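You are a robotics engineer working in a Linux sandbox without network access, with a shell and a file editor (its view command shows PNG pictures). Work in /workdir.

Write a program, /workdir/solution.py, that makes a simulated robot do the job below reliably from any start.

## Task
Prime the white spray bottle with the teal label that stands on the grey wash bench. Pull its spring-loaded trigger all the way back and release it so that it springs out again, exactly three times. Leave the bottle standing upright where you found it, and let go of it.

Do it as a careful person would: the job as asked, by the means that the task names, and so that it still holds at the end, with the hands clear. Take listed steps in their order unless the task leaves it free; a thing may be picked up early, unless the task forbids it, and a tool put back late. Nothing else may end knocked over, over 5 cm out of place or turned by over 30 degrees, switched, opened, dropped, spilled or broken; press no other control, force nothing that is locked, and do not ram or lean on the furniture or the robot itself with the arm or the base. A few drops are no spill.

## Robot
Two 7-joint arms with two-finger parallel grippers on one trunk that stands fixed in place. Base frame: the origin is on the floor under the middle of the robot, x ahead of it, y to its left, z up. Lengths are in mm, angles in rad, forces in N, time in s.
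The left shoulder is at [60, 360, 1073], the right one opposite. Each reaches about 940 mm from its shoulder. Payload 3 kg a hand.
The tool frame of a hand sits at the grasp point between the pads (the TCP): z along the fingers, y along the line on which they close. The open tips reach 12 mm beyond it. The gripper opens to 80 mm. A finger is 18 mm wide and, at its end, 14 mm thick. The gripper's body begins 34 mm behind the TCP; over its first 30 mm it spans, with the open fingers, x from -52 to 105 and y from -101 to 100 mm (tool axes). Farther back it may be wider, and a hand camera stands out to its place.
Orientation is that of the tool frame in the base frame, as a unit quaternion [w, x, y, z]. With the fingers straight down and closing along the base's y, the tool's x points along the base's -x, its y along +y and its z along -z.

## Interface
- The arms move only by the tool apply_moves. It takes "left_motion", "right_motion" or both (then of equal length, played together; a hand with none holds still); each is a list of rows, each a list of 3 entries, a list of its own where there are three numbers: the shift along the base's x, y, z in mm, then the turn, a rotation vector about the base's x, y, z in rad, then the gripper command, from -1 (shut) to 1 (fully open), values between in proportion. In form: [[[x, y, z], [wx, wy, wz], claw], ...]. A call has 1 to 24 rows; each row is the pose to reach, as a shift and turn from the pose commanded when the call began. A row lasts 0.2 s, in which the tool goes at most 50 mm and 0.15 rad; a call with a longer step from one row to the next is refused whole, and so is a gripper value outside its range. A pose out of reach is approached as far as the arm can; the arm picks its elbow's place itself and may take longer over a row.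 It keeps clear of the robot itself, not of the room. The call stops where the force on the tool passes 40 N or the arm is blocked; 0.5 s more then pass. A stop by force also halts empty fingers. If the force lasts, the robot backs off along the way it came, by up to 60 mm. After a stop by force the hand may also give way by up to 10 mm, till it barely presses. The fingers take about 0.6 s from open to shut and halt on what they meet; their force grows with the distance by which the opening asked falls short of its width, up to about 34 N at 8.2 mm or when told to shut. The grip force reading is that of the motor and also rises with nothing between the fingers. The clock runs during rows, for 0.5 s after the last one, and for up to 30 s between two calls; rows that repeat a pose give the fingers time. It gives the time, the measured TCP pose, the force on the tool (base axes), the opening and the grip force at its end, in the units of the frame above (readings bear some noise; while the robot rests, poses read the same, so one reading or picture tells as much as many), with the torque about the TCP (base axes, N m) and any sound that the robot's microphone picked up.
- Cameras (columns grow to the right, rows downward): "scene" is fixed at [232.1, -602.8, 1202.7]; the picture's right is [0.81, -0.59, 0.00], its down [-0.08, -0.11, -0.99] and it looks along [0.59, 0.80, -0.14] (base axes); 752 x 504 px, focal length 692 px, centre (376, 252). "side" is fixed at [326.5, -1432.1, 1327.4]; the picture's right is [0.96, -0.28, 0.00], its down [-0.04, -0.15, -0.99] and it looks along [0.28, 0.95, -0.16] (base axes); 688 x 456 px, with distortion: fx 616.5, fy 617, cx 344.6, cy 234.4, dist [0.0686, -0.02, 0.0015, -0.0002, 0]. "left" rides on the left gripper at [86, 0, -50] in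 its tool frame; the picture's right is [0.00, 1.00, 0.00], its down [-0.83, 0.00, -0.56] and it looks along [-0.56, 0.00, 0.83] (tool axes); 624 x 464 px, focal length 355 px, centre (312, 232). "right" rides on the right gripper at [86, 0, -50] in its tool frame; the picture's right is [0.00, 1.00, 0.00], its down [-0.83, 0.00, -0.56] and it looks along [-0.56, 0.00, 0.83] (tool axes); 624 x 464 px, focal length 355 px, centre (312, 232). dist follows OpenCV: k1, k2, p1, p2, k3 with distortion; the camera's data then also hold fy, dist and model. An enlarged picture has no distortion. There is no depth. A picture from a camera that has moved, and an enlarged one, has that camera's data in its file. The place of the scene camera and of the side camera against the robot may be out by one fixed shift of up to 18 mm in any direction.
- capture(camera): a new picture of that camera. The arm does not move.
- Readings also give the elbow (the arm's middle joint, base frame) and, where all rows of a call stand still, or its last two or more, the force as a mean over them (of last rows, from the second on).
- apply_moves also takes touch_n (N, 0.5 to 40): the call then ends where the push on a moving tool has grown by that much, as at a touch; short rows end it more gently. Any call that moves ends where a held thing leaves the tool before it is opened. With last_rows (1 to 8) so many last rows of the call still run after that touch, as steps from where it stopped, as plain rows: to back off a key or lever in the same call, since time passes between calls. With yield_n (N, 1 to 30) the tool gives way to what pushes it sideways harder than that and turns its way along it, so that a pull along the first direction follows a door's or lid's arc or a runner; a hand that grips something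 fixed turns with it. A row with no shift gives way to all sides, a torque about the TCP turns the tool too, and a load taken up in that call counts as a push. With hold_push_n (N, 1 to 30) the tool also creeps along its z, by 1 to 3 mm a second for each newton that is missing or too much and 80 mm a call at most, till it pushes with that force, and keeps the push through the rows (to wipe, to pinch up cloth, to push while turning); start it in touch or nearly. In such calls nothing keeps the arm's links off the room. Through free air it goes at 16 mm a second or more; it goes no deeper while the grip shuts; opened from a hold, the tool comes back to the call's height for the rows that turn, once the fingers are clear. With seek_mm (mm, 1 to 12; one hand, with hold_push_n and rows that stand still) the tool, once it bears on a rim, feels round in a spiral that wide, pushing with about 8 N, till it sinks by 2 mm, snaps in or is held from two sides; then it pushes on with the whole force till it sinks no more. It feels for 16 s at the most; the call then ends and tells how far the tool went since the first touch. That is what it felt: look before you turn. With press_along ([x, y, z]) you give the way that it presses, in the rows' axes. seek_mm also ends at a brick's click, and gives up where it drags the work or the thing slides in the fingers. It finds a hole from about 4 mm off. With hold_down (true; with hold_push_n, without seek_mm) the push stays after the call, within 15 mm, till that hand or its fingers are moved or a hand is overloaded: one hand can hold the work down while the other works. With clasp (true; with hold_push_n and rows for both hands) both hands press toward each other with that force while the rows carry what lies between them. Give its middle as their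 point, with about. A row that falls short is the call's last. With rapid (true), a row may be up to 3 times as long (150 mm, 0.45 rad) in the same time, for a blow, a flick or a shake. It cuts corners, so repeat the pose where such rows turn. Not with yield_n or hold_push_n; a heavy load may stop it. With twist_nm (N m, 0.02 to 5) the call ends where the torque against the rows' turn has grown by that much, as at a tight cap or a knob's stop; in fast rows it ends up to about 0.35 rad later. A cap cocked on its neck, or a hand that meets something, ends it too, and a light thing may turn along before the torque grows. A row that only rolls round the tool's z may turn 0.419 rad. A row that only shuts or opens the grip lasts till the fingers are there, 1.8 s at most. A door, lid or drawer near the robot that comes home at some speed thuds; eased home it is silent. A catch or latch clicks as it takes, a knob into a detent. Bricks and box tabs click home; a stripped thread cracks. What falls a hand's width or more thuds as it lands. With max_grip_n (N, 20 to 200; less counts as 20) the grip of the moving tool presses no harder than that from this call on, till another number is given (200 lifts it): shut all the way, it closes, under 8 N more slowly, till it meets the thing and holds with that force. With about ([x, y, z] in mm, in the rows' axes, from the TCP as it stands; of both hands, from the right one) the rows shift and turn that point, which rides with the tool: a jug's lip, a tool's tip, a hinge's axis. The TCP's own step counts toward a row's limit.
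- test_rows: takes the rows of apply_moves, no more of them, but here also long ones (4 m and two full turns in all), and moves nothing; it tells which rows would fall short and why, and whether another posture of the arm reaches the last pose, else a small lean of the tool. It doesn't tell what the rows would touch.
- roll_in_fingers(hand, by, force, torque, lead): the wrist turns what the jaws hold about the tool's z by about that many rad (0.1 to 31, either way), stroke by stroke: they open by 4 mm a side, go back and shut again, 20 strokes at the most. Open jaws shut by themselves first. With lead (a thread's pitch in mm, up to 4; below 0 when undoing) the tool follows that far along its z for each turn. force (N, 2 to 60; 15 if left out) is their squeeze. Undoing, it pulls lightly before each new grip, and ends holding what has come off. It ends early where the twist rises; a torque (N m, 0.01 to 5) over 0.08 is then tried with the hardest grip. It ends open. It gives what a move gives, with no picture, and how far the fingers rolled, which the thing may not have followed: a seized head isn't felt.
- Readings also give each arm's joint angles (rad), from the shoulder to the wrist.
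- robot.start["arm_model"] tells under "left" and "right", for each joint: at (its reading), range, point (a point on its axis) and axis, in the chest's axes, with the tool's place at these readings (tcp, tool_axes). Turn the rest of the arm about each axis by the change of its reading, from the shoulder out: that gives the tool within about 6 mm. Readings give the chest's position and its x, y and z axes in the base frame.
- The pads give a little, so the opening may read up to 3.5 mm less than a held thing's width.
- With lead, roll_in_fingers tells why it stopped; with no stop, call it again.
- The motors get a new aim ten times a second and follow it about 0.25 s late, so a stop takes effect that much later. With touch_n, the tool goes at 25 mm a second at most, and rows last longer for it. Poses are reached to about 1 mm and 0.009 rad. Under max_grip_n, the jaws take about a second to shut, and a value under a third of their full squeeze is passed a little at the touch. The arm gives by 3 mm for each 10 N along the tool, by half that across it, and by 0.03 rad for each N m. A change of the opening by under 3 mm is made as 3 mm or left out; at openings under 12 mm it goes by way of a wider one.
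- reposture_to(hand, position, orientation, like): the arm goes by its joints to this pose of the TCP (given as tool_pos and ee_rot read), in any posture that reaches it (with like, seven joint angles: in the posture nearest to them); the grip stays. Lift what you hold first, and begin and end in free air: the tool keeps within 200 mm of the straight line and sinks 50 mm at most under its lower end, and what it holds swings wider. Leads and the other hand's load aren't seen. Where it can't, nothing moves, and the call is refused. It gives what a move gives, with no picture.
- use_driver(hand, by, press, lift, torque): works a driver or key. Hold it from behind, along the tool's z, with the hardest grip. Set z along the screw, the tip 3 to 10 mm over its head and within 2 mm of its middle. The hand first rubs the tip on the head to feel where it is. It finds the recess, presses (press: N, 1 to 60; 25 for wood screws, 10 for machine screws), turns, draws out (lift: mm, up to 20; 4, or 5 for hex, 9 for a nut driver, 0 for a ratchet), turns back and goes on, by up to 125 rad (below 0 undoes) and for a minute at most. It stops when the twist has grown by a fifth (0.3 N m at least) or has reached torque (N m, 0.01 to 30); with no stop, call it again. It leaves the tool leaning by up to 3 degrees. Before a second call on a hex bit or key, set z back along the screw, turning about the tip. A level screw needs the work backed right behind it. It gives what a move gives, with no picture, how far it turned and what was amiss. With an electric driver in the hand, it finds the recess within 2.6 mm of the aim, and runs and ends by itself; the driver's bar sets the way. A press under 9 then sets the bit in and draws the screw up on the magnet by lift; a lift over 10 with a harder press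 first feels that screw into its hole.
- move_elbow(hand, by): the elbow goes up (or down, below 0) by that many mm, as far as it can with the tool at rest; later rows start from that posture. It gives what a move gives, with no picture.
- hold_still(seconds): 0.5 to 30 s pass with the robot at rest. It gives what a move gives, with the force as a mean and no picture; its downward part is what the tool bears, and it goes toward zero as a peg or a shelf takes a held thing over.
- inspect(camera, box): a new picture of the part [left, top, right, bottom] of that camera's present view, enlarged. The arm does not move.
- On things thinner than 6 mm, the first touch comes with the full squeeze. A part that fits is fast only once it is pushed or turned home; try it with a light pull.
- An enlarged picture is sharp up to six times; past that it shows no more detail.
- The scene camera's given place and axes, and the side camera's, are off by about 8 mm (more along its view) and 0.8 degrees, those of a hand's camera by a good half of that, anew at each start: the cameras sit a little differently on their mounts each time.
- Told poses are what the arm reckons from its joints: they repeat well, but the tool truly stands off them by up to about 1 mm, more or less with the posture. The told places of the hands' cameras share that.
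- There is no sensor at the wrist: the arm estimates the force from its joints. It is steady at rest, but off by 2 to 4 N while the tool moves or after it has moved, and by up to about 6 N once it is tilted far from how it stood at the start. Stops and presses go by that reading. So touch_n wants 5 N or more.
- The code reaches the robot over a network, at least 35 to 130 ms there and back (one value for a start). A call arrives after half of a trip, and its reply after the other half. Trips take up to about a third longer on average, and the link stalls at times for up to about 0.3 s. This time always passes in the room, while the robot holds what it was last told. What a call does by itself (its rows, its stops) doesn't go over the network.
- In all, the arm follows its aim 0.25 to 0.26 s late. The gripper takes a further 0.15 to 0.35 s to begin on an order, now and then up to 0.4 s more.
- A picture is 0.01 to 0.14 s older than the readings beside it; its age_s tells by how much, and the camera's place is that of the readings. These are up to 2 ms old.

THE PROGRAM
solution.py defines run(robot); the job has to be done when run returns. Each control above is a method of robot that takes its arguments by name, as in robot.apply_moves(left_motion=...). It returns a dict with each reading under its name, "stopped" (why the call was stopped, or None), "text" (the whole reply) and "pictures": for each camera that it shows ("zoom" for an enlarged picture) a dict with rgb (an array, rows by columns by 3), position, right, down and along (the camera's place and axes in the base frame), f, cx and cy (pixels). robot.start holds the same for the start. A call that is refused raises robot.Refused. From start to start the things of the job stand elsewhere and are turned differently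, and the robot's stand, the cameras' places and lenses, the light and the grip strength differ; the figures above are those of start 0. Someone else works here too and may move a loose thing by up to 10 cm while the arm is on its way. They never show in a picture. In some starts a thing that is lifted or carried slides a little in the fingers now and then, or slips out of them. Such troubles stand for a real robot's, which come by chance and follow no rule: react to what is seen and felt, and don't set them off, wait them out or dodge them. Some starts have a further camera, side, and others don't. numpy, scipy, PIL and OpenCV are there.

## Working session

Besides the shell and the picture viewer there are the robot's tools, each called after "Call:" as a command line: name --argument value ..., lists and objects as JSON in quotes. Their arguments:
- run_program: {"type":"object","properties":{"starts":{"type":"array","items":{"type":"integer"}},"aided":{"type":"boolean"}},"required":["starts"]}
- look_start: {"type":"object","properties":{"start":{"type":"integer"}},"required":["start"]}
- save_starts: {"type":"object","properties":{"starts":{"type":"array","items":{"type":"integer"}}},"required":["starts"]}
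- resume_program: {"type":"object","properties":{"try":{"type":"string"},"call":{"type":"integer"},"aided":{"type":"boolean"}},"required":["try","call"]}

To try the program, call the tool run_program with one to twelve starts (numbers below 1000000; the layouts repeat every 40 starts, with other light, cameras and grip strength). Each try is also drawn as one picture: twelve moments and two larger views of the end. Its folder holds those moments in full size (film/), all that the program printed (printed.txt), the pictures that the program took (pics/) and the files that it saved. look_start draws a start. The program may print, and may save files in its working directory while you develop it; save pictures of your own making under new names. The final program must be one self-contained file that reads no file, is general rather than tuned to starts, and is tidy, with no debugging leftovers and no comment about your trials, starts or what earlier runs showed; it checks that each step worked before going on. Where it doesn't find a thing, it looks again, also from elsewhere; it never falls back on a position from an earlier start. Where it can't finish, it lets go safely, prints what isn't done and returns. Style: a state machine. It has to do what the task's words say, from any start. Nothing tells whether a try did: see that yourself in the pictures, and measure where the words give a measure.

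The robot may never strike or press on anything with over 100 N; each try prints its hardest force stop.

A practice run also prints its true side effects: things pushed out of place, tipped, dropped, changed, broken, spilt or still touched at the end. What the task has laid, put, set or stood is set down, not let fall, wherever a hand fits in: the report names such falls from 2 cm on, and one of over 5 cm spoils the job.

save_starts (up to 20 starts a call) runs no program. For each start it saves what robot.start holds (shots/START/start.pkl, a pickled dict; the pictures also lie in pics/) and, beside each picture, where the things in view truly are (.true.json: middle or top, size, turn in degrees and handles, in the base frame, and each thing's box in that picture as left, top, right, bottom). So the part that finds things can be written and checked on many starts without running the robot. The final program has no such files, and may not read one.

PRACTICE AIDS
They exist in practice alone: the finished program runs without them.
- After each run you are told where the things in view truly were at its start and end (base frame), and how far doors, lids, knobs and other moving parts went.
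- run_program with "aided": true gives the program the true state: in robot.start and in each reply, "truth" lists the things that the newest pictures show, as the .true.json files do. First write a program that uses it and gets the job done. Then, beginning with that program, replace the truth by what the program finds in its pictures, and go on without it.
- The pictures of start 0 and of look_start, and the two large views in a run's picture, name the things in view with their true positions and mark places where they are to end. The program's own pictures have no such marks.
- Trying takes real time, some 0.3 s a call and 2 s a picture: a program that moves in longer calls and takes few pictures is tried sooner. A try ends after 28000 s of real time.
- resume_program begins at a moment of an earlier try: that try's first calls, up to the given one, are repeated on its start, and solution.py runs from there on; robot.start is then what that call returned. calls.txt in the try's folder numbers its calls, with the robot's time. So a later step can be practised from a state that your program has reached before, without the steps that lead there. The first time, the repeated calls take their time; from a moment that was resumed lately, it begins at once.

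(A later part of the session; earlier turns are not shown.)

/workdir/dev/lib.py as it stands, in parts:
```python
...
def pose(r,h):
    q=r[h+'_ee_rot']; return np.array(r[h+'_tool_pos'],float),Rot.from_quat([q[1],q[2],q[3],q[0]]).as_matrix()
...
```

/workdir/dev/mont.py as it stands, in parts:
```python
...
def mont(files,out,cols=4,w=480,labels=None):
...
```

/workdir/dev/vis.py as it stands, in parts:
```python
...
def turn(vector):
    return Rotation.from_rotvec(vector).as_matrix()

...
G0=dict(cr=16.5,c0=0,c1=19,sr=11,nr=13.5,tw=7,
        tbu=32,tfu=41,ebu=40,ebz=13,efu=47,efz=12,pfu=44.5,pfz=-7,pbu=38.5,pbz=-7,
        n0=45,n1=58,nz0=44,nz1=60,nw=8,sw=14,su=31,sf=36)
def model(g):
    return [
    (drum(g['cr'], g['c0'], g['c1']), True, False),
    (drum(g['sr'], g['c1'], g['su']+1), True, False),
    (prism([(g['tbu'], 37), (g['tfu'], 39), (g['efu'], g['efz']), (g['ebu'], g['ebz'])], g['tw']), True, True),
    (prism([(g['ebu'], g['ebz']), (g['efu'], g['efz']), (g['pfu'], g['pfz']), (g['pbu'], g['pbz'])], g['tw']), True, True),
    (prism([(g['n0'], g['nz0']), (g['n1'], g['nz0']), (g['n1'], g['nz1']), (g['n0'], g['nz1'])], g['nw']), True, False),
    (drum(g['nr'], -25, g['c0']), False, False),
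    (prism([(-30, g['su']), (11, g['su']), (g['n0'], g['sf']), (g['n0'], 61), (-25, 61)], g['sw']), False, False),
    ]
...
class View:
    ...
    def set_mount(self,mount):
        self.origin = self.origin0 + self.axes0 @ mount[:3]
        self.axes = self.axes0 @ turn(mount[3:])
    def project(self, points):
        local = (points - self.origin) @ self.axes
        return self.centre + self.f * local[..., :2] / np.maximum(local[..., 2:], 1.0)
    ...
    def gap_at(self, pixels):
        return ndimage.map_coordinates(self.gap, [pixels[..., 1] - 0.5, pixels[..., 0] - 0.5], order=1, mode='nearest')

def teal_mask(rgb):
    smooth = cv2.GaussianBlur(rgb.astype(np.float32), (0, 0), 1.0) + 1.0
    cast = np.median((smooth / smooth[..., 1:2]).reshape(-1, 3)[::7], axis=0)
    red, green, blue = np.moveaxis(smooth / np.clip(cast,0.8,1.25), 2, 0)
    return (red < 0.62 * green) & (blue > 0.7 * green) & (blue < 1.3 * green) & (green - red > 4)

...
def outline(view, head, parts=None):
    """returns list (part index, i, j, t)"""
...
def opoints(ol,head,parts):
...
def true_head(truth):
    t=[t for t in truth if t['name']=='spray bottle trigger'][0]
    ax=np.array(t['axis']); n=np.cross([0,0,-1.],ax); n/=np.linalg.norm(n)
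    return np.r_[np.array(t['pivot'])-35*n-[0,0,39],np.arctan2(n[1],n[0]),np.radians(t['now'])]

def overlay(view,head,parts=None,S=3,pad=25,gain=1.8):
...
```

View /workdir/dev/m.png

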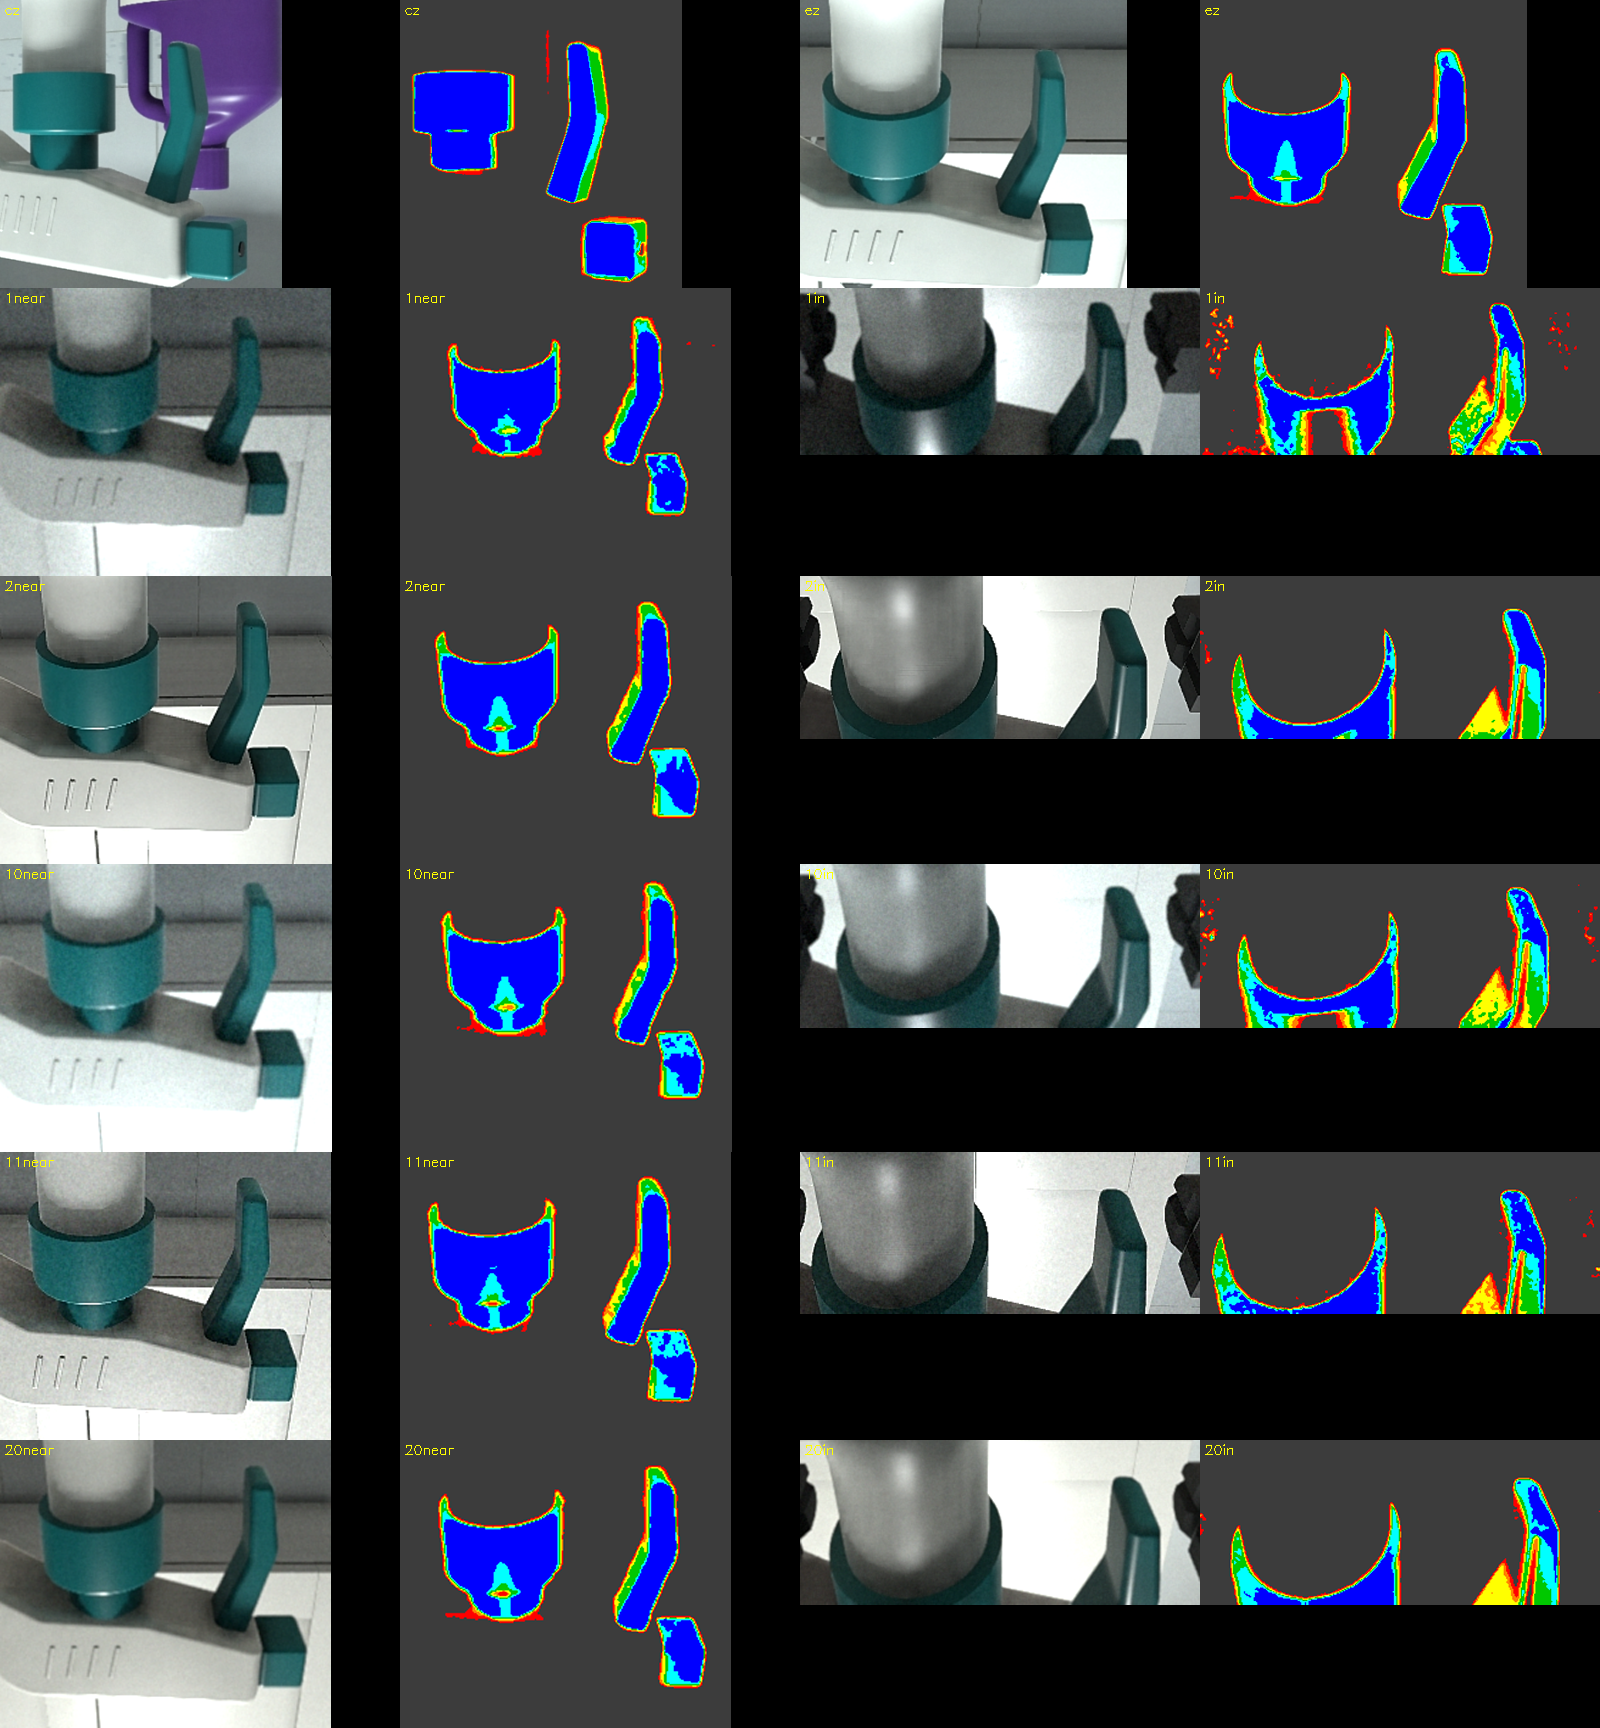

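```bash
cd /workdir; python3 - <<'EOF'
s=open('dev/vis.py').read()
s=s.replace("""    return (red < 0.62 * green) & (blue > 0.7 * green) & (blue < 1.3 * green) & (green - red > 4)""",
"""    mask = (red < 0.83 * (green + blue) / 2) & (blue > 0.75 * green) & (blue < 1.25 * green)
    return ndimage.binary_opening(mask)""")
s=s.replace("n0=45,n1=58,nz0=44,nz1=60,nw=8,sw=14,su=31,sf=36)","n0=45,n1=58,nz0=44,nz1=60,nw=8,sw=14,su=31,sf=42,sk=10)")
s=s.replace("(11, g['su'])","(g['sk'], g['su'])").replace("(g['tbu'], 37), (g['tfu'], 39)","(g['tbu'], 39), (g['tfu'], 42)").replace("g['su']+1)","34)")
open('dev/vis.py','w').write(s)
EOF
cat > dev/calib.py <<'EOF'
import sys,pickle,glob,time; sys.path.insert(0,'dev')
from vis import *; from mont import mont
from scipy.sparse import lil_matrix
runs=[]
log=pickle.load(open('runs/003_start0/log.pkl','rb'))
vs=[]
for n,r in log:
    for p in r.get('pictures',{}).values(): vs.append((n,View(p))); h=true_head(r['truth'])
runs.append(dict(name='0',views=vs,h=h))
for d in sorted(glob.glob('runs/006*')):
    vs=[]
    for n,r,m in pickle.load(open(d+'/log.pkl','rb')):
        if n in('survey','mid','close','fingers','near','in'):
            vs.append((n,View(list(r['pictures'].values())[0]))); h=true_head(r['truth'])
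    runs.append(dict(name=d,views=vs,h=h))
keys=list(G0); g=dict(G0)
for R in runs: R['x']=np.zeros(10)
def head(R,x): return R['h']+np.r_[x[6:10],0]
def res(R,x,parts,bias):
    out=[x[:3]/5,x[3:6]/.012,x[6:9]/.4,[x[9]/.005]]
    for (n,v),ol in zip(R['views'],R['ol']):
        v.set_mount(x[:6]); h=head(R,x)
        e=(v.gap_at(v.project(opoints(ol,h,parts)))-bias)/(0.5*v.f/355)**.5/1.5
        out.append(np.sign(e)*np.sqrt(np.log1p(e*e)) if R.get('tight') else np.sign(e)*np.sqrt(2*(np.sqrt(1+e*e)-1)))
    return np.concatenate(out)
def reol(R,parts):
    R['ol']=[]
    for n,v in R['views']:
        v.set_mount(R['x'][:6]); R['ol'].append(np.array(outline(v,head(R,R['x']),parts)))
parts=model(g); bias=0
sc=np.r_[1,1,1,.01,.01,.01,1,1,1,.01]
for R in runs:
    # coarse mount search
    reol(R,parts)
    best=None
    for t in [(0,0,0)]+[tuple(v) for v in np.random.RandomState(0).normal(0,5,(300,3))]:
        c=(res(R,np.r_[t,np.zeros(7)],parts,0)**2).sum()
        if best is None or c<best[0]: best=(c,t)
    R['x'][:3]=best[1]
    for it in range(3):
        reol(R,parts)
        R['x']=least_squares(lambda x:res(R,x*sc,parts,bias),R['x']/sc).x*sc
    print(R['name'],R['x'].round(3),flush=True)
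for outer in range(4):
    parts=model(g)
    for R in runs: reol(R,parts); R['tight']=True
    ng=len(keys)+1
    def full(z):
        gg=dict(zip(keys,z)); p=model(gg)
        return np.concatenate([(z[:ng-1]-np.array([G0[k] for k in keys]))/np.array([0.01 if k=='c0' else 2 for k in keys])]+[res(R,z[ng+10*i:ng+10*i+10]*sc,p,z[ng-1]) for i,R in enumerate(runs)])
    z=np.r_[[g[k] for k in keys],bias,np.concatenate([R['x']/sc for R in runs])]
    L=[len(res(R,R['x'],parts,bias)) for R in runs]
    S=lil_matrix((ng-1+sum(L),len(z)),dtype=int); S[:,:ng]=1; o=ng-1
    for i,l in enumerate(L): S[o:o+l,ng+10*i:ng+10*i+10]=1; o+=l
    for it in range(4):
        from scipy.optimize._numdiff import approx_derivative
        J=approx_derivative(full,z,method='2-point',abs_step=0.02,sparsity=S).toarray(); r=full(z)
        z=z-np.linalg.solve(J.T@J+1e-3*np.eye(len(z)),J.T@r)
    g=dict(zip(keys,z)); bias=z[ng-1]
    for i,R in enumerate(runs): R['x']=z[ng+10*i:ng+10*i+10]*sc
    print(outer,(full(z)**2).mean(),{k:round(float(v),1) for k,v in g.items()},bias,flush=True)
for R in runs: print(R['name'],R['x'].round(3))
pickle.dump((g,bias,{R['name']:R['x'] for R in runs}),open('dev/calib.pkl','wb'))
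ims=[];lab=[];parts=model(g)
for R in runs[:2]:
    for n,v in R['views']:
        if R is runs[0] and not n.endswith('z'): continue
        v.set_mount(R['x'][:6]); ims.append(overlay(v,head(R,R['x']),parts)); lab.append(n)
mont(ims,'dev/m.png',4,480,lab)
EOF
time python3 dev/calib.py
```

```text
0 [ 8.400e-01 -8.311e+00 -4.873e+00 -6.000e-03  8.000e-03 -1.000e-02
 -1.292e+00  5.520e-01 -1.904e+00  2.100e-02]
runs/006_start1 [-9.9800e-01  5.2000e-01 -1.0965e+01 -5.0000e-03  0.0000e+00  0.0000e+00
  4.2100e-01  2.3200e-01 -2.8600e-01  1.0000e-02]
runs/006_start10 [-1.371  2.792  1.355 -0.005 -0.004 -0.004  0.217  0.099 -0.415  0.006]
runs/006_start11 [ 5.880e-01  1.846e+00  5.512e+00 -6.000e-03 -3.000e-03 -2.100e-02
 -2.390e-01 -4.090e-01 -4.600e-01  7.000e-03]
runs/006_start14 [ 3.719e+00  2.970e-01 -7.210e+00 -4.000e-03 -5.000e-03 -8.000e-03
  1.120e-01 -3.000e-02 -7.500e-02  5.000e-03]
runs/006_start18 [ 2.965e+00 -4.630e-01 -5.860e+00 -4.000e-03 -1.000e-03 -6.000e-03
 -5.470e-01 -6.940e-01 -2.350e-01  7.000e-03]
runs/006_start2 [-0.877  1.177  1.701 -0.004  0.005  0.002  0.241  0.231 -0.2    0.006]
runs/006_start20 [-1.466e+00  1.717e+00  4.796e+00 -1.000e-03 -3.000e-03 -3.000e-03
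  1.030e-01 -7.100e-02 -3.800e-01  7.000e-03]
runs/006_start28 [-5.750e-01 -3.260e+00  4.991e+00 -8.000e-03 -2.000e-03 -6.000e-03
 -8.800e-02 -2.260e-01 -1.700e-01  9.000e-03]
runs/006_start4 [-2.409e+00 -1.428e+00 -3.200e-02 -7.000e-03  2.000e-03 -2.000e-03
 -4.990e-01 -4.910e-01 -2.300e-02  6.000e-03]
runs/006_start5 [-4.700e-02 -2.477e+00 -8.519e+00 -1.000e-03 -2.000e-03 -1.000e-03
  3.820e-01  2.440e-01  1.250e-01  6.000e-03]
0 0.41828956416746443 {'cr': 16.5, 'c0': 0.0, 'c1': 19.0, 'sr': 10.9, 'nr': 13.8, 'tw': 5.5, 'tbu': 31.7, 'tfu': 39.8, 'ebu': 39.4, 'ebz': 14.2, 'efu': 47.7, 'efz': 13.2, 'pfu': 44.6, 'pfz': -5.9, 'pbu': 39.1, 'pbz': -7.7, 'n0': 44.1, 'n1': 58.3, 'nz0': 44.4, 'nz1': 59.4, 'nw': 7.1, 'sw': 11.3, 'su': 30.8, 'sf': 40.4, 'sk': 10.7} 0.5249373335251047
1 0.3877504030575066 {'cr': 16.5, 'c0': 0.0, 'c1': 18.9, 'sr': 10.8, 'nr': 13.8, 'tw': 5.4, 'tbu': 31.2, 'tfu': 39.6, 'ebu': 39.4, 'ebz': 14.6, 'efu': 47.6, 'efz': 13.1, 'pfu': 44.5, 'pfz': -5.9, 'pbu': 39.1, 'pbz': -7.8, 'n0': 44.2, 'n1': 58.2, 'nz0': 44.3, 'nz1': 59.2, 'nw': 7.1, 'sw': 10.1, 'su': 30.6, 'sf': 40.1, 'sk': 11.1} 0.38680337203523213
2 0.446546903885256 {'cr': 16.5, 'c0': 0.0, 'c1': 19.0, 'sr': 10.8, 'nr': 13.8, 'tw': 5.3, 'tbu': 31.0, 'tfu': 39.8, 'ebu': 39.3, 'ebz': 15.2, 'efu': 47.7, 'efz': 13.3, 'pfu': 44.6, 'pfz': -5.8, 'pbu': 39.0, 'pbz': -7.8, 'n0': 44.3, 'n1': 58.2, 'nz0': 44.3, 'nz1': 59.4, 'nw': 7.1, 'sw': 9.6, 'su': 30.3, 'sf': 40.3, 'sk': 11.3} 0.49564860447200404
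3 0.4629381344076209 {'cr': 16.5, 'c0': 0.0, 'c1': 19.1, 'sr': 10.7, 'nr': 13.8, 'tw': 5.3, 'tbu': 31.0, 'tfu': 39.8, 'ebu': 39.3, 'ebz': 15.4, 'efu': 47.7, 'efz': 13.3, 'pfu': 44.6, 'pfz': -5.8, 'pbu': 39.1, 'pbz': -7.8, 'n0': 44.4, 'n1': 58.3, 'nz0': 44.4, 'nz1': 59.4, 'nw': 7.1, 'sw': 9.1, 'su': 30.1, 'sf': 40.5, 'sk': 11.7} 0.4973232636077223
0 [-4.860e-01 -5.909e+00 -2.079e+00 -1.000e-03  1.000e-02 -5.000e-03
 -6.500e-01  1.400e-02 -6.300e-01  8.000e-03]
runs/006_start1 [-4.8300e-01  2.5990e+00 -1.0406e+01 -0.0000e+00  1.0000e-03  2.0000e-03
 -2.7900e-01  4.4000e-01  3.2400e-01 -1.0000e-03]
runs/006_start10 [-7.980e-01  4.538e+00  1.914e+00 -1.000e-03 -4.000e-03 -3.000e-03
 -4.210e-01  4.500e-01  1.300e-02 -6.000e-03]
runs/006_start11 [ 1.261e+00  3.511e+00  6.155e+00 -2.000e-03 -3.000e-03 -2.000e-02
 -7.280e-01  1.180e-01  1.200e-01 -2.000e-03]
runs/006_start14 [ 4.291e+00  1.764e+00 -6.635e+00 -1.000e-03 -5.000e-03 -6.000e-03
 -3.000e-01  3.570e-01  3.680e-01 -3.000e-03]
runs/006_start18 [ 3.589e+00  9.200e-01 -5.109e+00 -0.000e+00 -1.000e-03 -5.000e-03
 -8.490e-01 -8.700e-02  2.250e-01  2.000e-03]
runs/006_start2 [-0.429  2.806  2.164 -0.     0.005  0.003 -0.273  0.47   0.326 -0.004]
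runs/006_start20 [-9.000e-01  3.543e+00  5.192e+00  4.000e-03 -3.000e-03 -2.000e-03
 -5.720e-01  1.890e-01  2.080e-01 -5.000e-03]
runs/006_start28 [-1.110e-01 -1.662e+00  5.463e+00 -4.000e-03 -1.000e-03 -5.000e-03
 -7.140e-01 -4.800e-02  2.480e-01 -4.000e-03]
runs/006_start4 [-1.958e+00  1.280e-01  5.580e-01 -4.000e-03  2.000e-03 -1.000e-03
 -8.880e-01 -1.210e-01  5.210e-01 -2.000e-03]
runs/006_start5 [ 3.730e-01 -9.240e-01 -8.283e+00  3.000e-03 -2.000e-03  0.000e+00
 -2.030e-01  3.610e-01  4.460e-01 -3.000e-03]
real	0m30.209s
user	0m34.256s
sys	0m0.619s
```

View /workdir/dev/m.png

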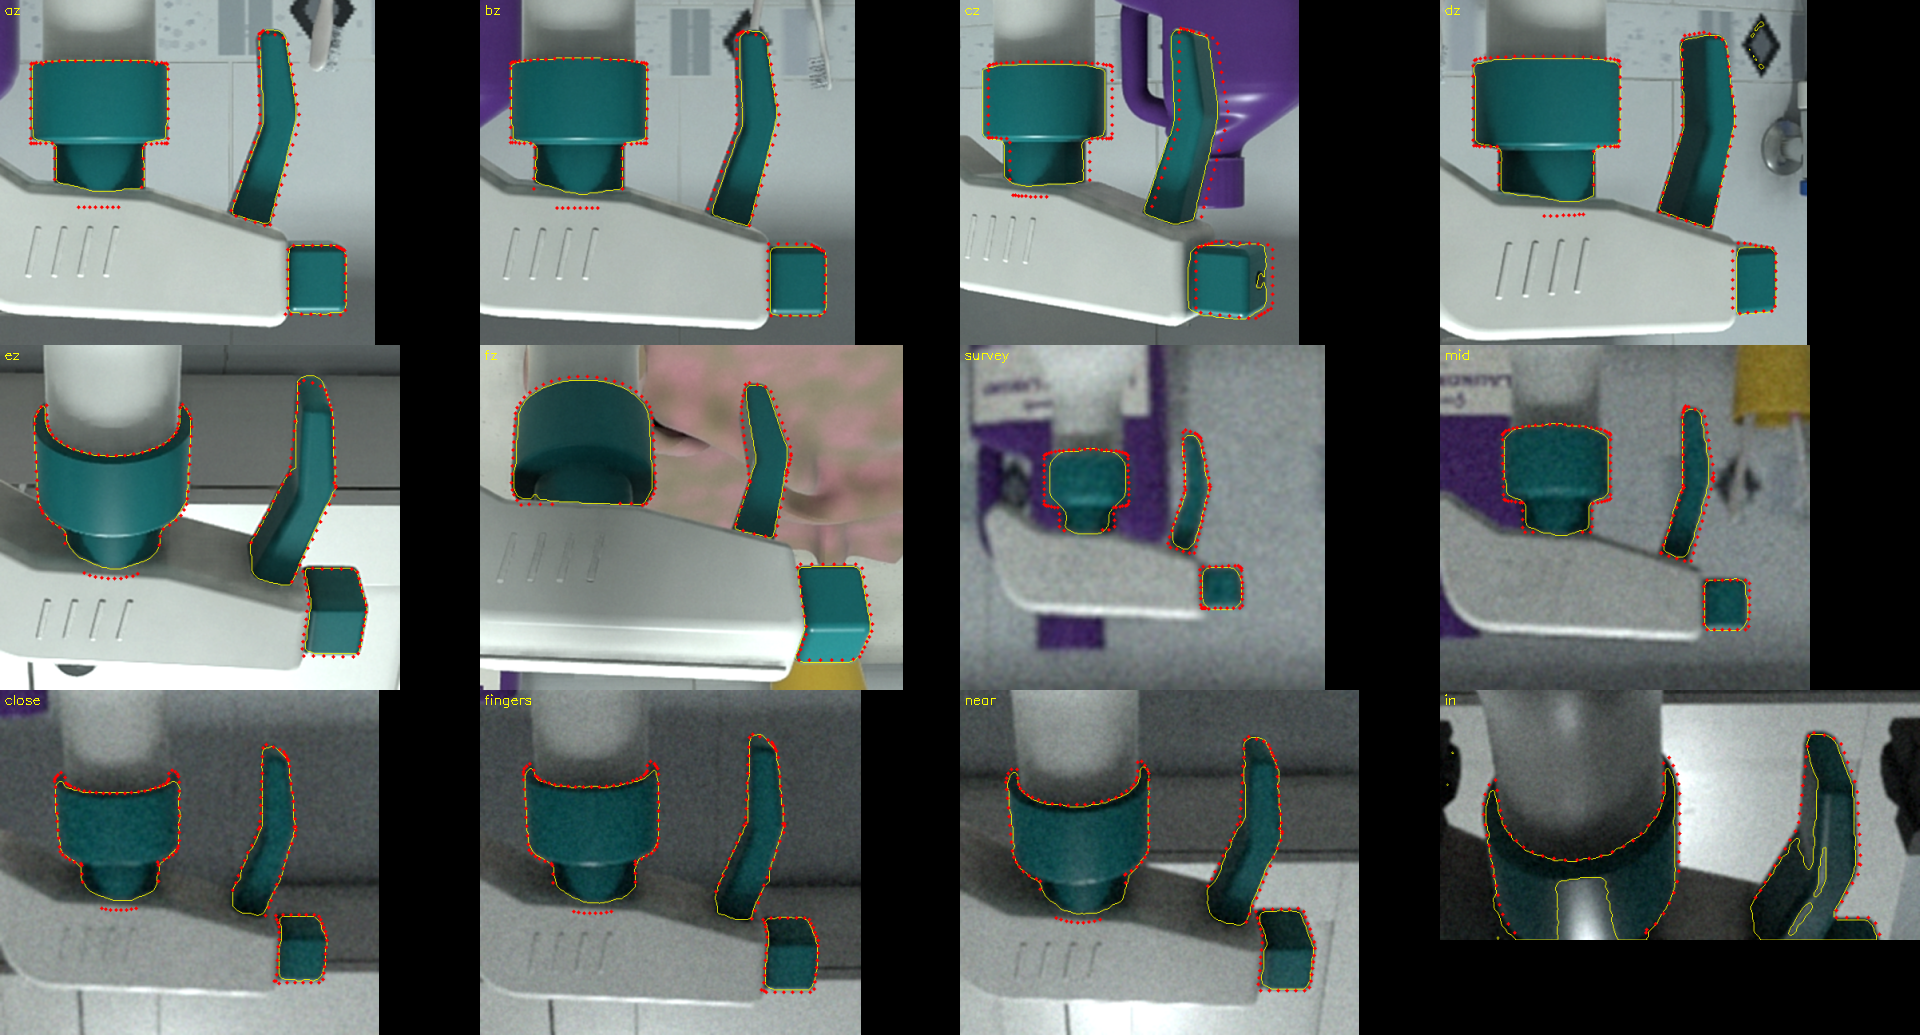

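```bash
cd /workdir; sed -i "s/0.01 if k=='c0' else 2/0.01 if k in('c0','sw') else 2/" dev/calib.py; sed -i "s/sw=14,/sw=13,/" dev/vis.py; python3 dev/calib.py | grep -A30 '^3 ' | head -3; cat > dev/t3.py <<'EOF'
import sys,pickle,glob; sys.path.insert(0,'dev')
from vis import *; from mont import mont
ims=[];lab=[]
for n,r,m in pickle.load(open('runs/004_start0/log.pkl','rb')):
    if n in('fl','fr'): ims.append(cv2.convertScaleAbs(r['pictures']['zoom']['rgb'][...,::-1],alpha=2.5)); lab.append(n)
for d in sorted(glob.glob('runs/006*')):
    for n,r,m in pickle.load(open(d+'/log.pkl','rb')):
        if n=='close':
            im=r['pictures']['right']['rgb'][...,::-1]
            ims.append(cv2.convertScaleAbs(np.hstack([im[300:450,100:210],im[300:450,414:524]]),alpha=2.5)); lab.append(d)
mont(ims,'dev/m.png',4,480,lab)
EOF
python3 dev/t3.py
```

```text
3 0.39843334942608716 {'cr': 16.5, 'c0': 0.0, 'c1': 18.9, 'sr': 10.8, 'nr': 13.8, 'tw': 5.3, 'tbu': 31.0, 'tfu': 39.7, 'ebu': 39.3, 'ebz': 15.3, 'efu': 47.6, 'efz': 13.2, 'pfu': 44.5, 'pfz': -5.9, 'pbu': 39.1, 'pbz': -7.8, 'n0': 43.8, 'n1': 58.2, 'nz0': 44.3, 'nz1': 59.2, 'nw': 7.1, 'sw': 13.0, 'su': 31.2, 'sf': 39.1, 'sk': 9.3} 0.4357850142939022
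0 [-3.170e-01 -6.133e+00 -1.827e+00 -1.000e-03  1.000e-02 -4.000e-03
 -6.850e-01  2.090e-01 -6.770e-01  8.000e-03]
```

View /workdir/dev/m.png

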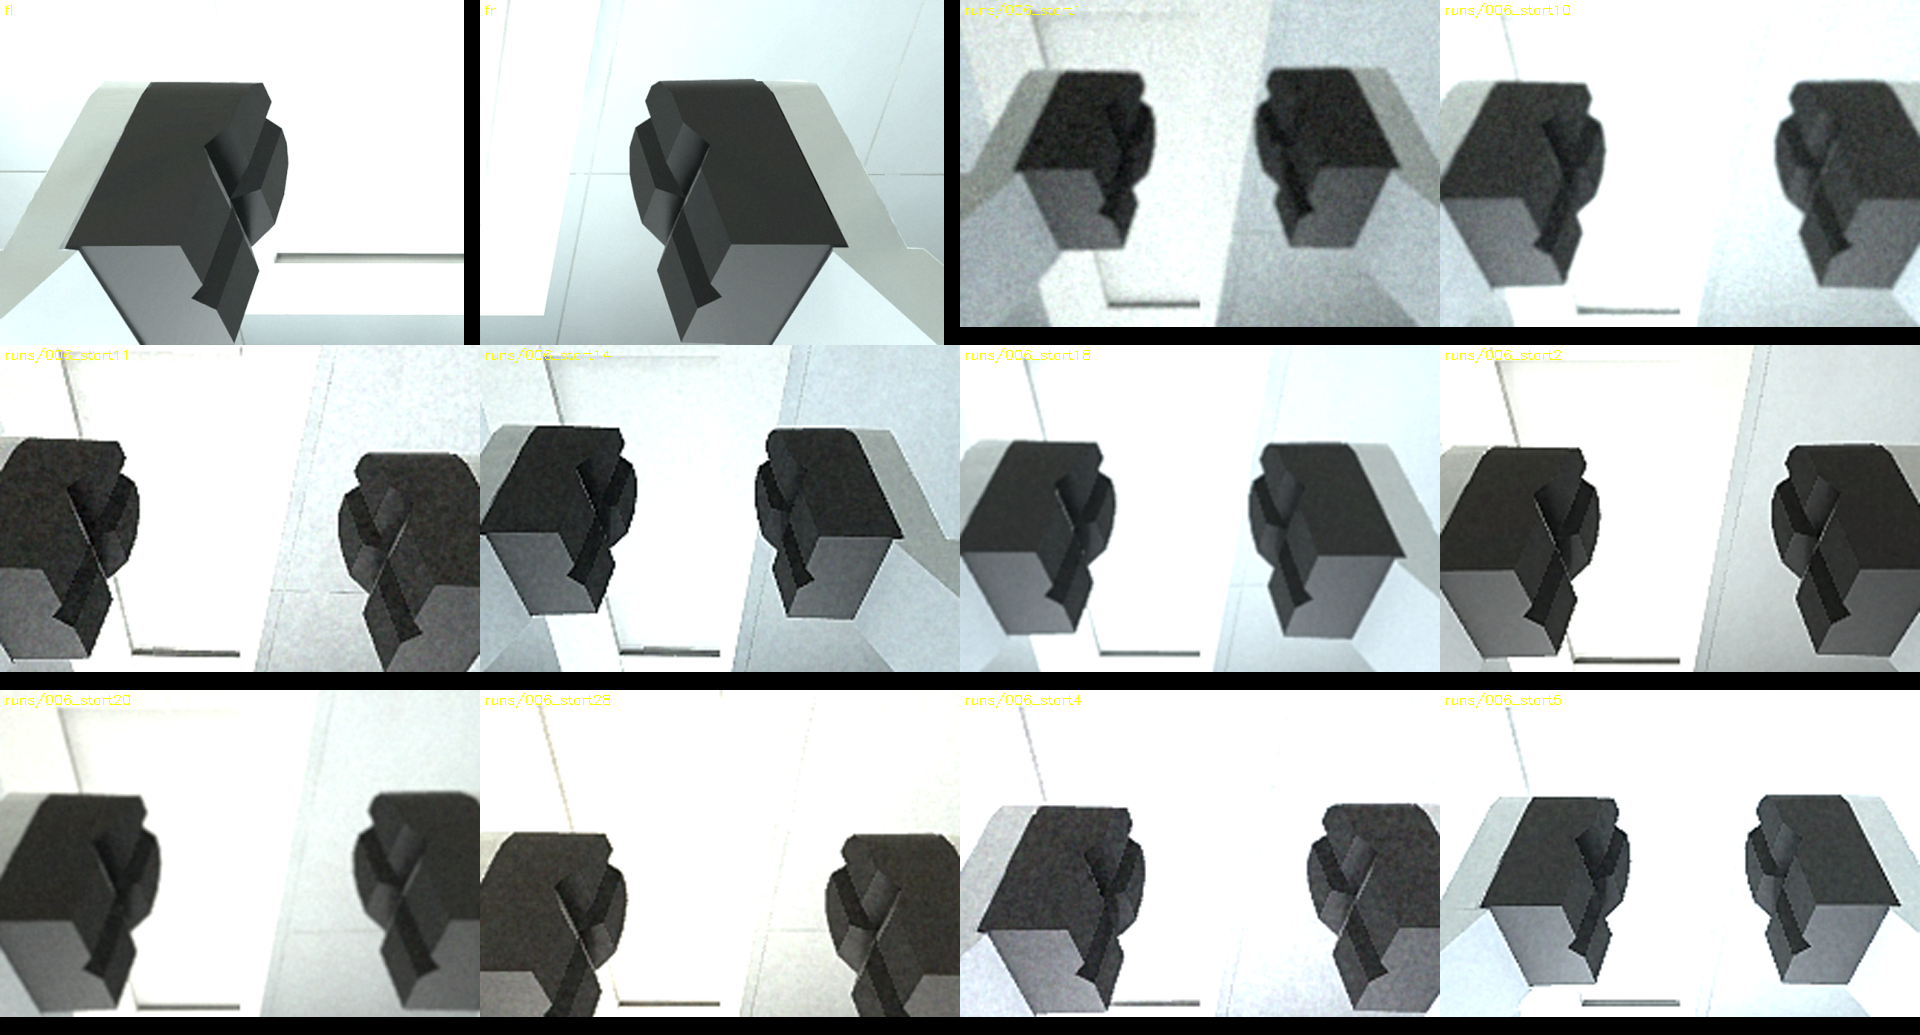

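```bash
cd /workdir; cat > dev/t4.py <<'EOF'
import sys,pickle,glob; sys.path.insert(0,'dev')
from vis import *; from lib import pose
np.set_printoptions(suppress=True,precision=3,linewidth=160)
def pad_edges(pic):
    grey=cv2.GaussianBlur(pic['rgb'].astype(np.float32).mean(axis=2),(0,0),1.0)
    f,cx,cy=pic['f'],pic['cx'],pic['cy']; out=[]
    for side in (-1,1):
        rows=np.arange(int(cy+0.2*f),int(cy+0.56*f)); cols=np.arange(int(cx+side*0.27*f),int(cx+side*0.62*f),side)
        w=grey[np.ix_(rows,cols)]
        dark,light=np.percentile(w,[3,70])
        lab,n=ndimage.label(ndimage.binary_opening(w<(dark+light)/2-0.1*(light-dark),iterations=2))
        pad=lab==1+np.argmax(np.bincount(lab.ravel())[1:])
        inner=pad.any(axis=0).argmax()
        tips=pad[:,inner+int(.05*f):inner+int(.11*f)].argmax(axis=0)
        out+=[(cols[inner]+(side<0)-cx)/f,(rows[0]+np.median(tips)-cy)/f]
        print(round(dark),round(light),np.ptp(tips),end=' | ')
    return np.array(out)
g,bias,M=pickle.load(open('dev/calib.pkl','rb'))
D=[]
for d in sorted(glob.glob('runs/006*')):
    for n,r,m in pickle.load(open(d+'/log.pkl','rb')):
        if n in('close','near','mid','survey'):
            p=r['pictures']['right']; e=pad_edges(p); print(n,e,m['right_gripper_width'])
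            if n=='close':
                P,R=pose(m,'right'); v=View(p,M[d][:6]); D.append((d,e,R.T@(v.origin-P),R.T@v.axes,R.T@(v.origin0-P),R.T@v.axes0,m['right_gripper_width'],M[d]))
print(D[0][4],D[0][5])
def pred(q,o,A,w):
    out=[]
    for s in (-1,1):
        I=(np.array([q[0],s*(w/2+q[1]),q[2]])-o)@A; T=(np.array([q[3],s*(w/2+7),q[4]])-o)@A
        out+=[I[0]/I[2],T[1]/T[2]]
    return np.array(out)
q0=np.array([-7,0,5,5,12.])
s=least_squares(lambda q:np.r_[np.concatenate([(pred(q,o,A,w)-e)*355 for d,e,o,A,_,_,w,_ in D]),(q-q0)/np.array([5,.5,5,5,1])],q0)
print(s.x); print(s.fun[:-5].reshape(-1,4))
for d,e,o,A,o0,A0,w,m in D:
    f=lambda x:np.r_[(pred(s.x,o0+A0@x[:3],A0@turn(x[3:]),w)-e)*355/.5,x[:3]/[3,3,6],x[3:]/.007]
    x=least_squares(f,np.zeros(6),x_scale=[1,1,1,.01,.01,.01]).x
    # error at TCP and at 60 mm ahead
    err=[ (o0+A0@x[:3])+(A0@turn(x[3:]))@((P-o)@A)-P for P in (np.zeros(3),np.array([0,0,60.]))]
    print(d,x,m[:6],err)
EOF
python3 dev/t4.py
```

```text
9 78 0 | 9 67 1 | survey [-0.346  0.284  0.349  0.279] 79.9
10 79 2 | 10 79 1 | mid [-0.346  0.276  0.36   0.282] 79.9
12 94 0 | 14 85 1 | close [-0.346  0.284  0.36   0.282] 79.9
12 91 0 | 13 87 1 | near [-0.346  0.284  0.36   0.28 ] 79.9
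14 97 0 | 13 61 0 | survey [-0.383  0.298  0.411  0.298] 80.0
16 112 0 | 19 111 1 | mid [-0.386  0.298  0.411  0.297] 80.0
17 125 0 | 20 111 1 | close [-0.383  0.298  0.411  0.298] 80.0
18 124 0 | 21 125 1 | near [-0.383  0.298  0.411  0.296] 80.0
9 88 1 | 11 56 1 | survey [-0.417  0.315  0.414  0.335] 80.0
13 119 1 | 18 109 0 | mid [-0.417  0.315  0.414  0.332] 80.0
13 114 1 | 17 101 0 | close [-0.417  0.315  0.414  0.332] 80.0
13 110 1 | 16 110 0 | near [-0.417  0.315  0.414  0.332] 80.0
10 87 1 | 10 83 39 | survey [-0.394  0.298  0.267  0.327] 79.9
10 93 1 | 13 84 0 | mid [-0.394  0.298  0.332  0.301] 79.9
12 104 1 | 16 90 0 | close [-0.394  0.298  0.332  0.301] 79.9
16 117 1 | 20 109 0 | near [-0.394  0.298  0.332  0.301] 79.9
11 92 1 | 11 91 31 | survey [-0.397  0.318  0.267  0.398] 79.9
15 111 1 | 17 100 0 | mid [-0.397  0.318  0.352  0.318] 79.9
17 121 1 | 20 105 0 | close [-0.397  0.318  0.352  0.318] 79.9
13 105 1 | 17 98 0 | near [-0.397  0.318  0.352  0.318] 79.9
10 86 0 | 8 54 1 | survey [-0.391  0.324  0.403  0.322] 80.0
12 103 1 | 12 89 1 | mid [-0.391  0.324  0.405  0.321] 80.0
13 111 0 | 15 92 0 | close [-0.391  0.324  0.405  0.321] 80.0
14 111 1 | 15 103 0 | near [-0.391  0.324  0.405  0.321] 80.0
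10 83 1 | 11 53 0 | survey [-0.391  0.327  0.434  0.327] 80.1
13 103 1 | 16 104 1 | mid [-0.391  0.329  0.434  0.324] 80.1
13 109 1 | 17 100 1 | close [-0.391  0.327  0.434  0.324] 80.1
11 97 1 | 14 102 1 | near [-0.391  0.328  0.434  0.324] 80.1
16 106 0 | 13 59 0 | survey [-0.408  0.377  0.425  0.38 ] 80.0
19 130 0 | 18 111 1 | mid [-0.408  0.377  0.425  0.38 ] 80.0
19 131 0 | 19 110 1 | close [-0.408  0.377  0.425  0.38 ] 80.0
18 127 0 | 19 118 1 | near [-0.408  0.377  0.425  0.379] 80.0
15 104 1 | 15 79 0 | survey [-0.358  0.343  0.425  0.341] 80.1
16 116 0 | 19 110 1 | mid [-0.36   0.343  0.428  0.341] 80.1
19 130 0 | 22 117 1 | close [-0.358  0.343  0.428  0.341] 80.1
14 109 0 | 17 106 1 | near [-0.358  0.343  0.425  0.341] 80.1
18 110 0 | 17 81 1 | survey [-0.352  0.329  0.369  0.329] 80.0
20 119 1 | 22 115 1 | mid [-0.352  0.329  0.372  0.327] 80.0
21 135 1 | 25 122 1 | close [-0.352  0.329  0.372  0.327] 80.0
19 126 1 | 23 125 1 | near [-0.352  0.329  0.372  0.327] 80.0
[ 86.736  -0.042 -50.638] [[-0.001 -0.826 -0.564]
 [ 1.    -0.    -0.002]
 [ 0.001 -0.564  0.826]]
[ 4.192  0.345 18.511  2.484 12.667]
[[-0.25   0.367 -0.307  0.889]
 [-3.501 -0.957 -3.236  0.06 ]
 [-2.49  -0.587 -2.352  1.542]
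 [-2.913 -1.34  -1.535 -0.029]
 [-2.093 -3.254 -4.751 -1.589]
 [-4.554 -0.54  -3.88  -1.267]
 [-3.112  3.994 -2.023  5.863]
 [-3.25  -0.429 -4.508  0.278]
 [-5.102 -3.595 -5.068 -2.543]
 [-1.625  0.988 -1.659  1.597]]
runs/006_start1 [ -0.508   2.496 -10.317  -0.002   0.001   0.003] [ -0.45    2.465 -10.406  -0.      0.      0.002] [array([-0.162, -0.102, -0.073]), array([-0.258, -0.055, -0.066])]
runs/006_start10 [-1.965  4.251  1.829 -0.002 -0.002 -0.001] [-0.77   4.557  1.902 -0.001 -0.004 -0.003] [array([ 0.216, -1.06 , -0.007]), array([ 0.123, -0.858, -0.015])]
runs/006_start11 [ 0.906  3.621  5.997 -0.002 -0.004 -0.013] [ 1.34   3.503  6.075 -0.002 -0.003 -0.02 ] [array([-0.043, -0.753, -0.128]), array([-0.037, -0.535, -0.13 ])]
runs/006_start14 [ 2.879  1.349 -7.316 -0.001  0.001 -0.003] [ 4.304  1.801 -6.707 -0.    -0.005 -0.006] [array([ 0.654, -0.888, -0.272]), array([ 0.605, -0.477, -0.273])]
runs/006_start18 [ 2.333  0.499 -4.094 -0.     0.001 -0.001] [ 3.634  0.851 -5.172 -0.    -0.001 -0.005] [array([-0.302, -1.212,  1.108]), array([-0.301, -0.924,  1.107])]
runs/006_start2 [-1.047  2.339  1.895 -0.001  0.     0.003] [-0.391  2.779  2.112 -0.     0.005  0.004] [array([ 0.437, -1.042, -0.02 ]), array([ 0.374, -1.304, -0.017])]
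runs/006_start20 [-1.74   3.965  4.969 -0.002 -0.001  0.002] [-0.816  3.333  5.191  0.004 -0.003 -0.002] [array([-0.662, -0.855, -0.995]), array([-1.002, -0.577, -0.993])]
runs/006_start28 [-1.064 -1.039  5.811  0.001 -0.002 -0.002] [-0.061 -1.595  5.543 -0.004 -0.002 -0.004] [array([-0.411, -1.105,  0.28 ]), array([-0.146, -1.036,  0.28 ])]
runs/006_start4 [-2.944 -0.322  0.448  0.    -0.001  0.003] [-1.929  0.208  0.574 -0.003  0.002 -0.001] [array([ 0.68 , -1.426,  0.485]), array([ 0.888, -1.429,  0.488])]
runs/006_start5 [-0.388 -0.93  -8.151  0.     0.     0.002] [ 0.411 -0.994 -8.29   0.003 -0.002  0.001] [array([-0.314, -0.602, -0.224]), array([-0.497, -0.448, -0.231])]
```

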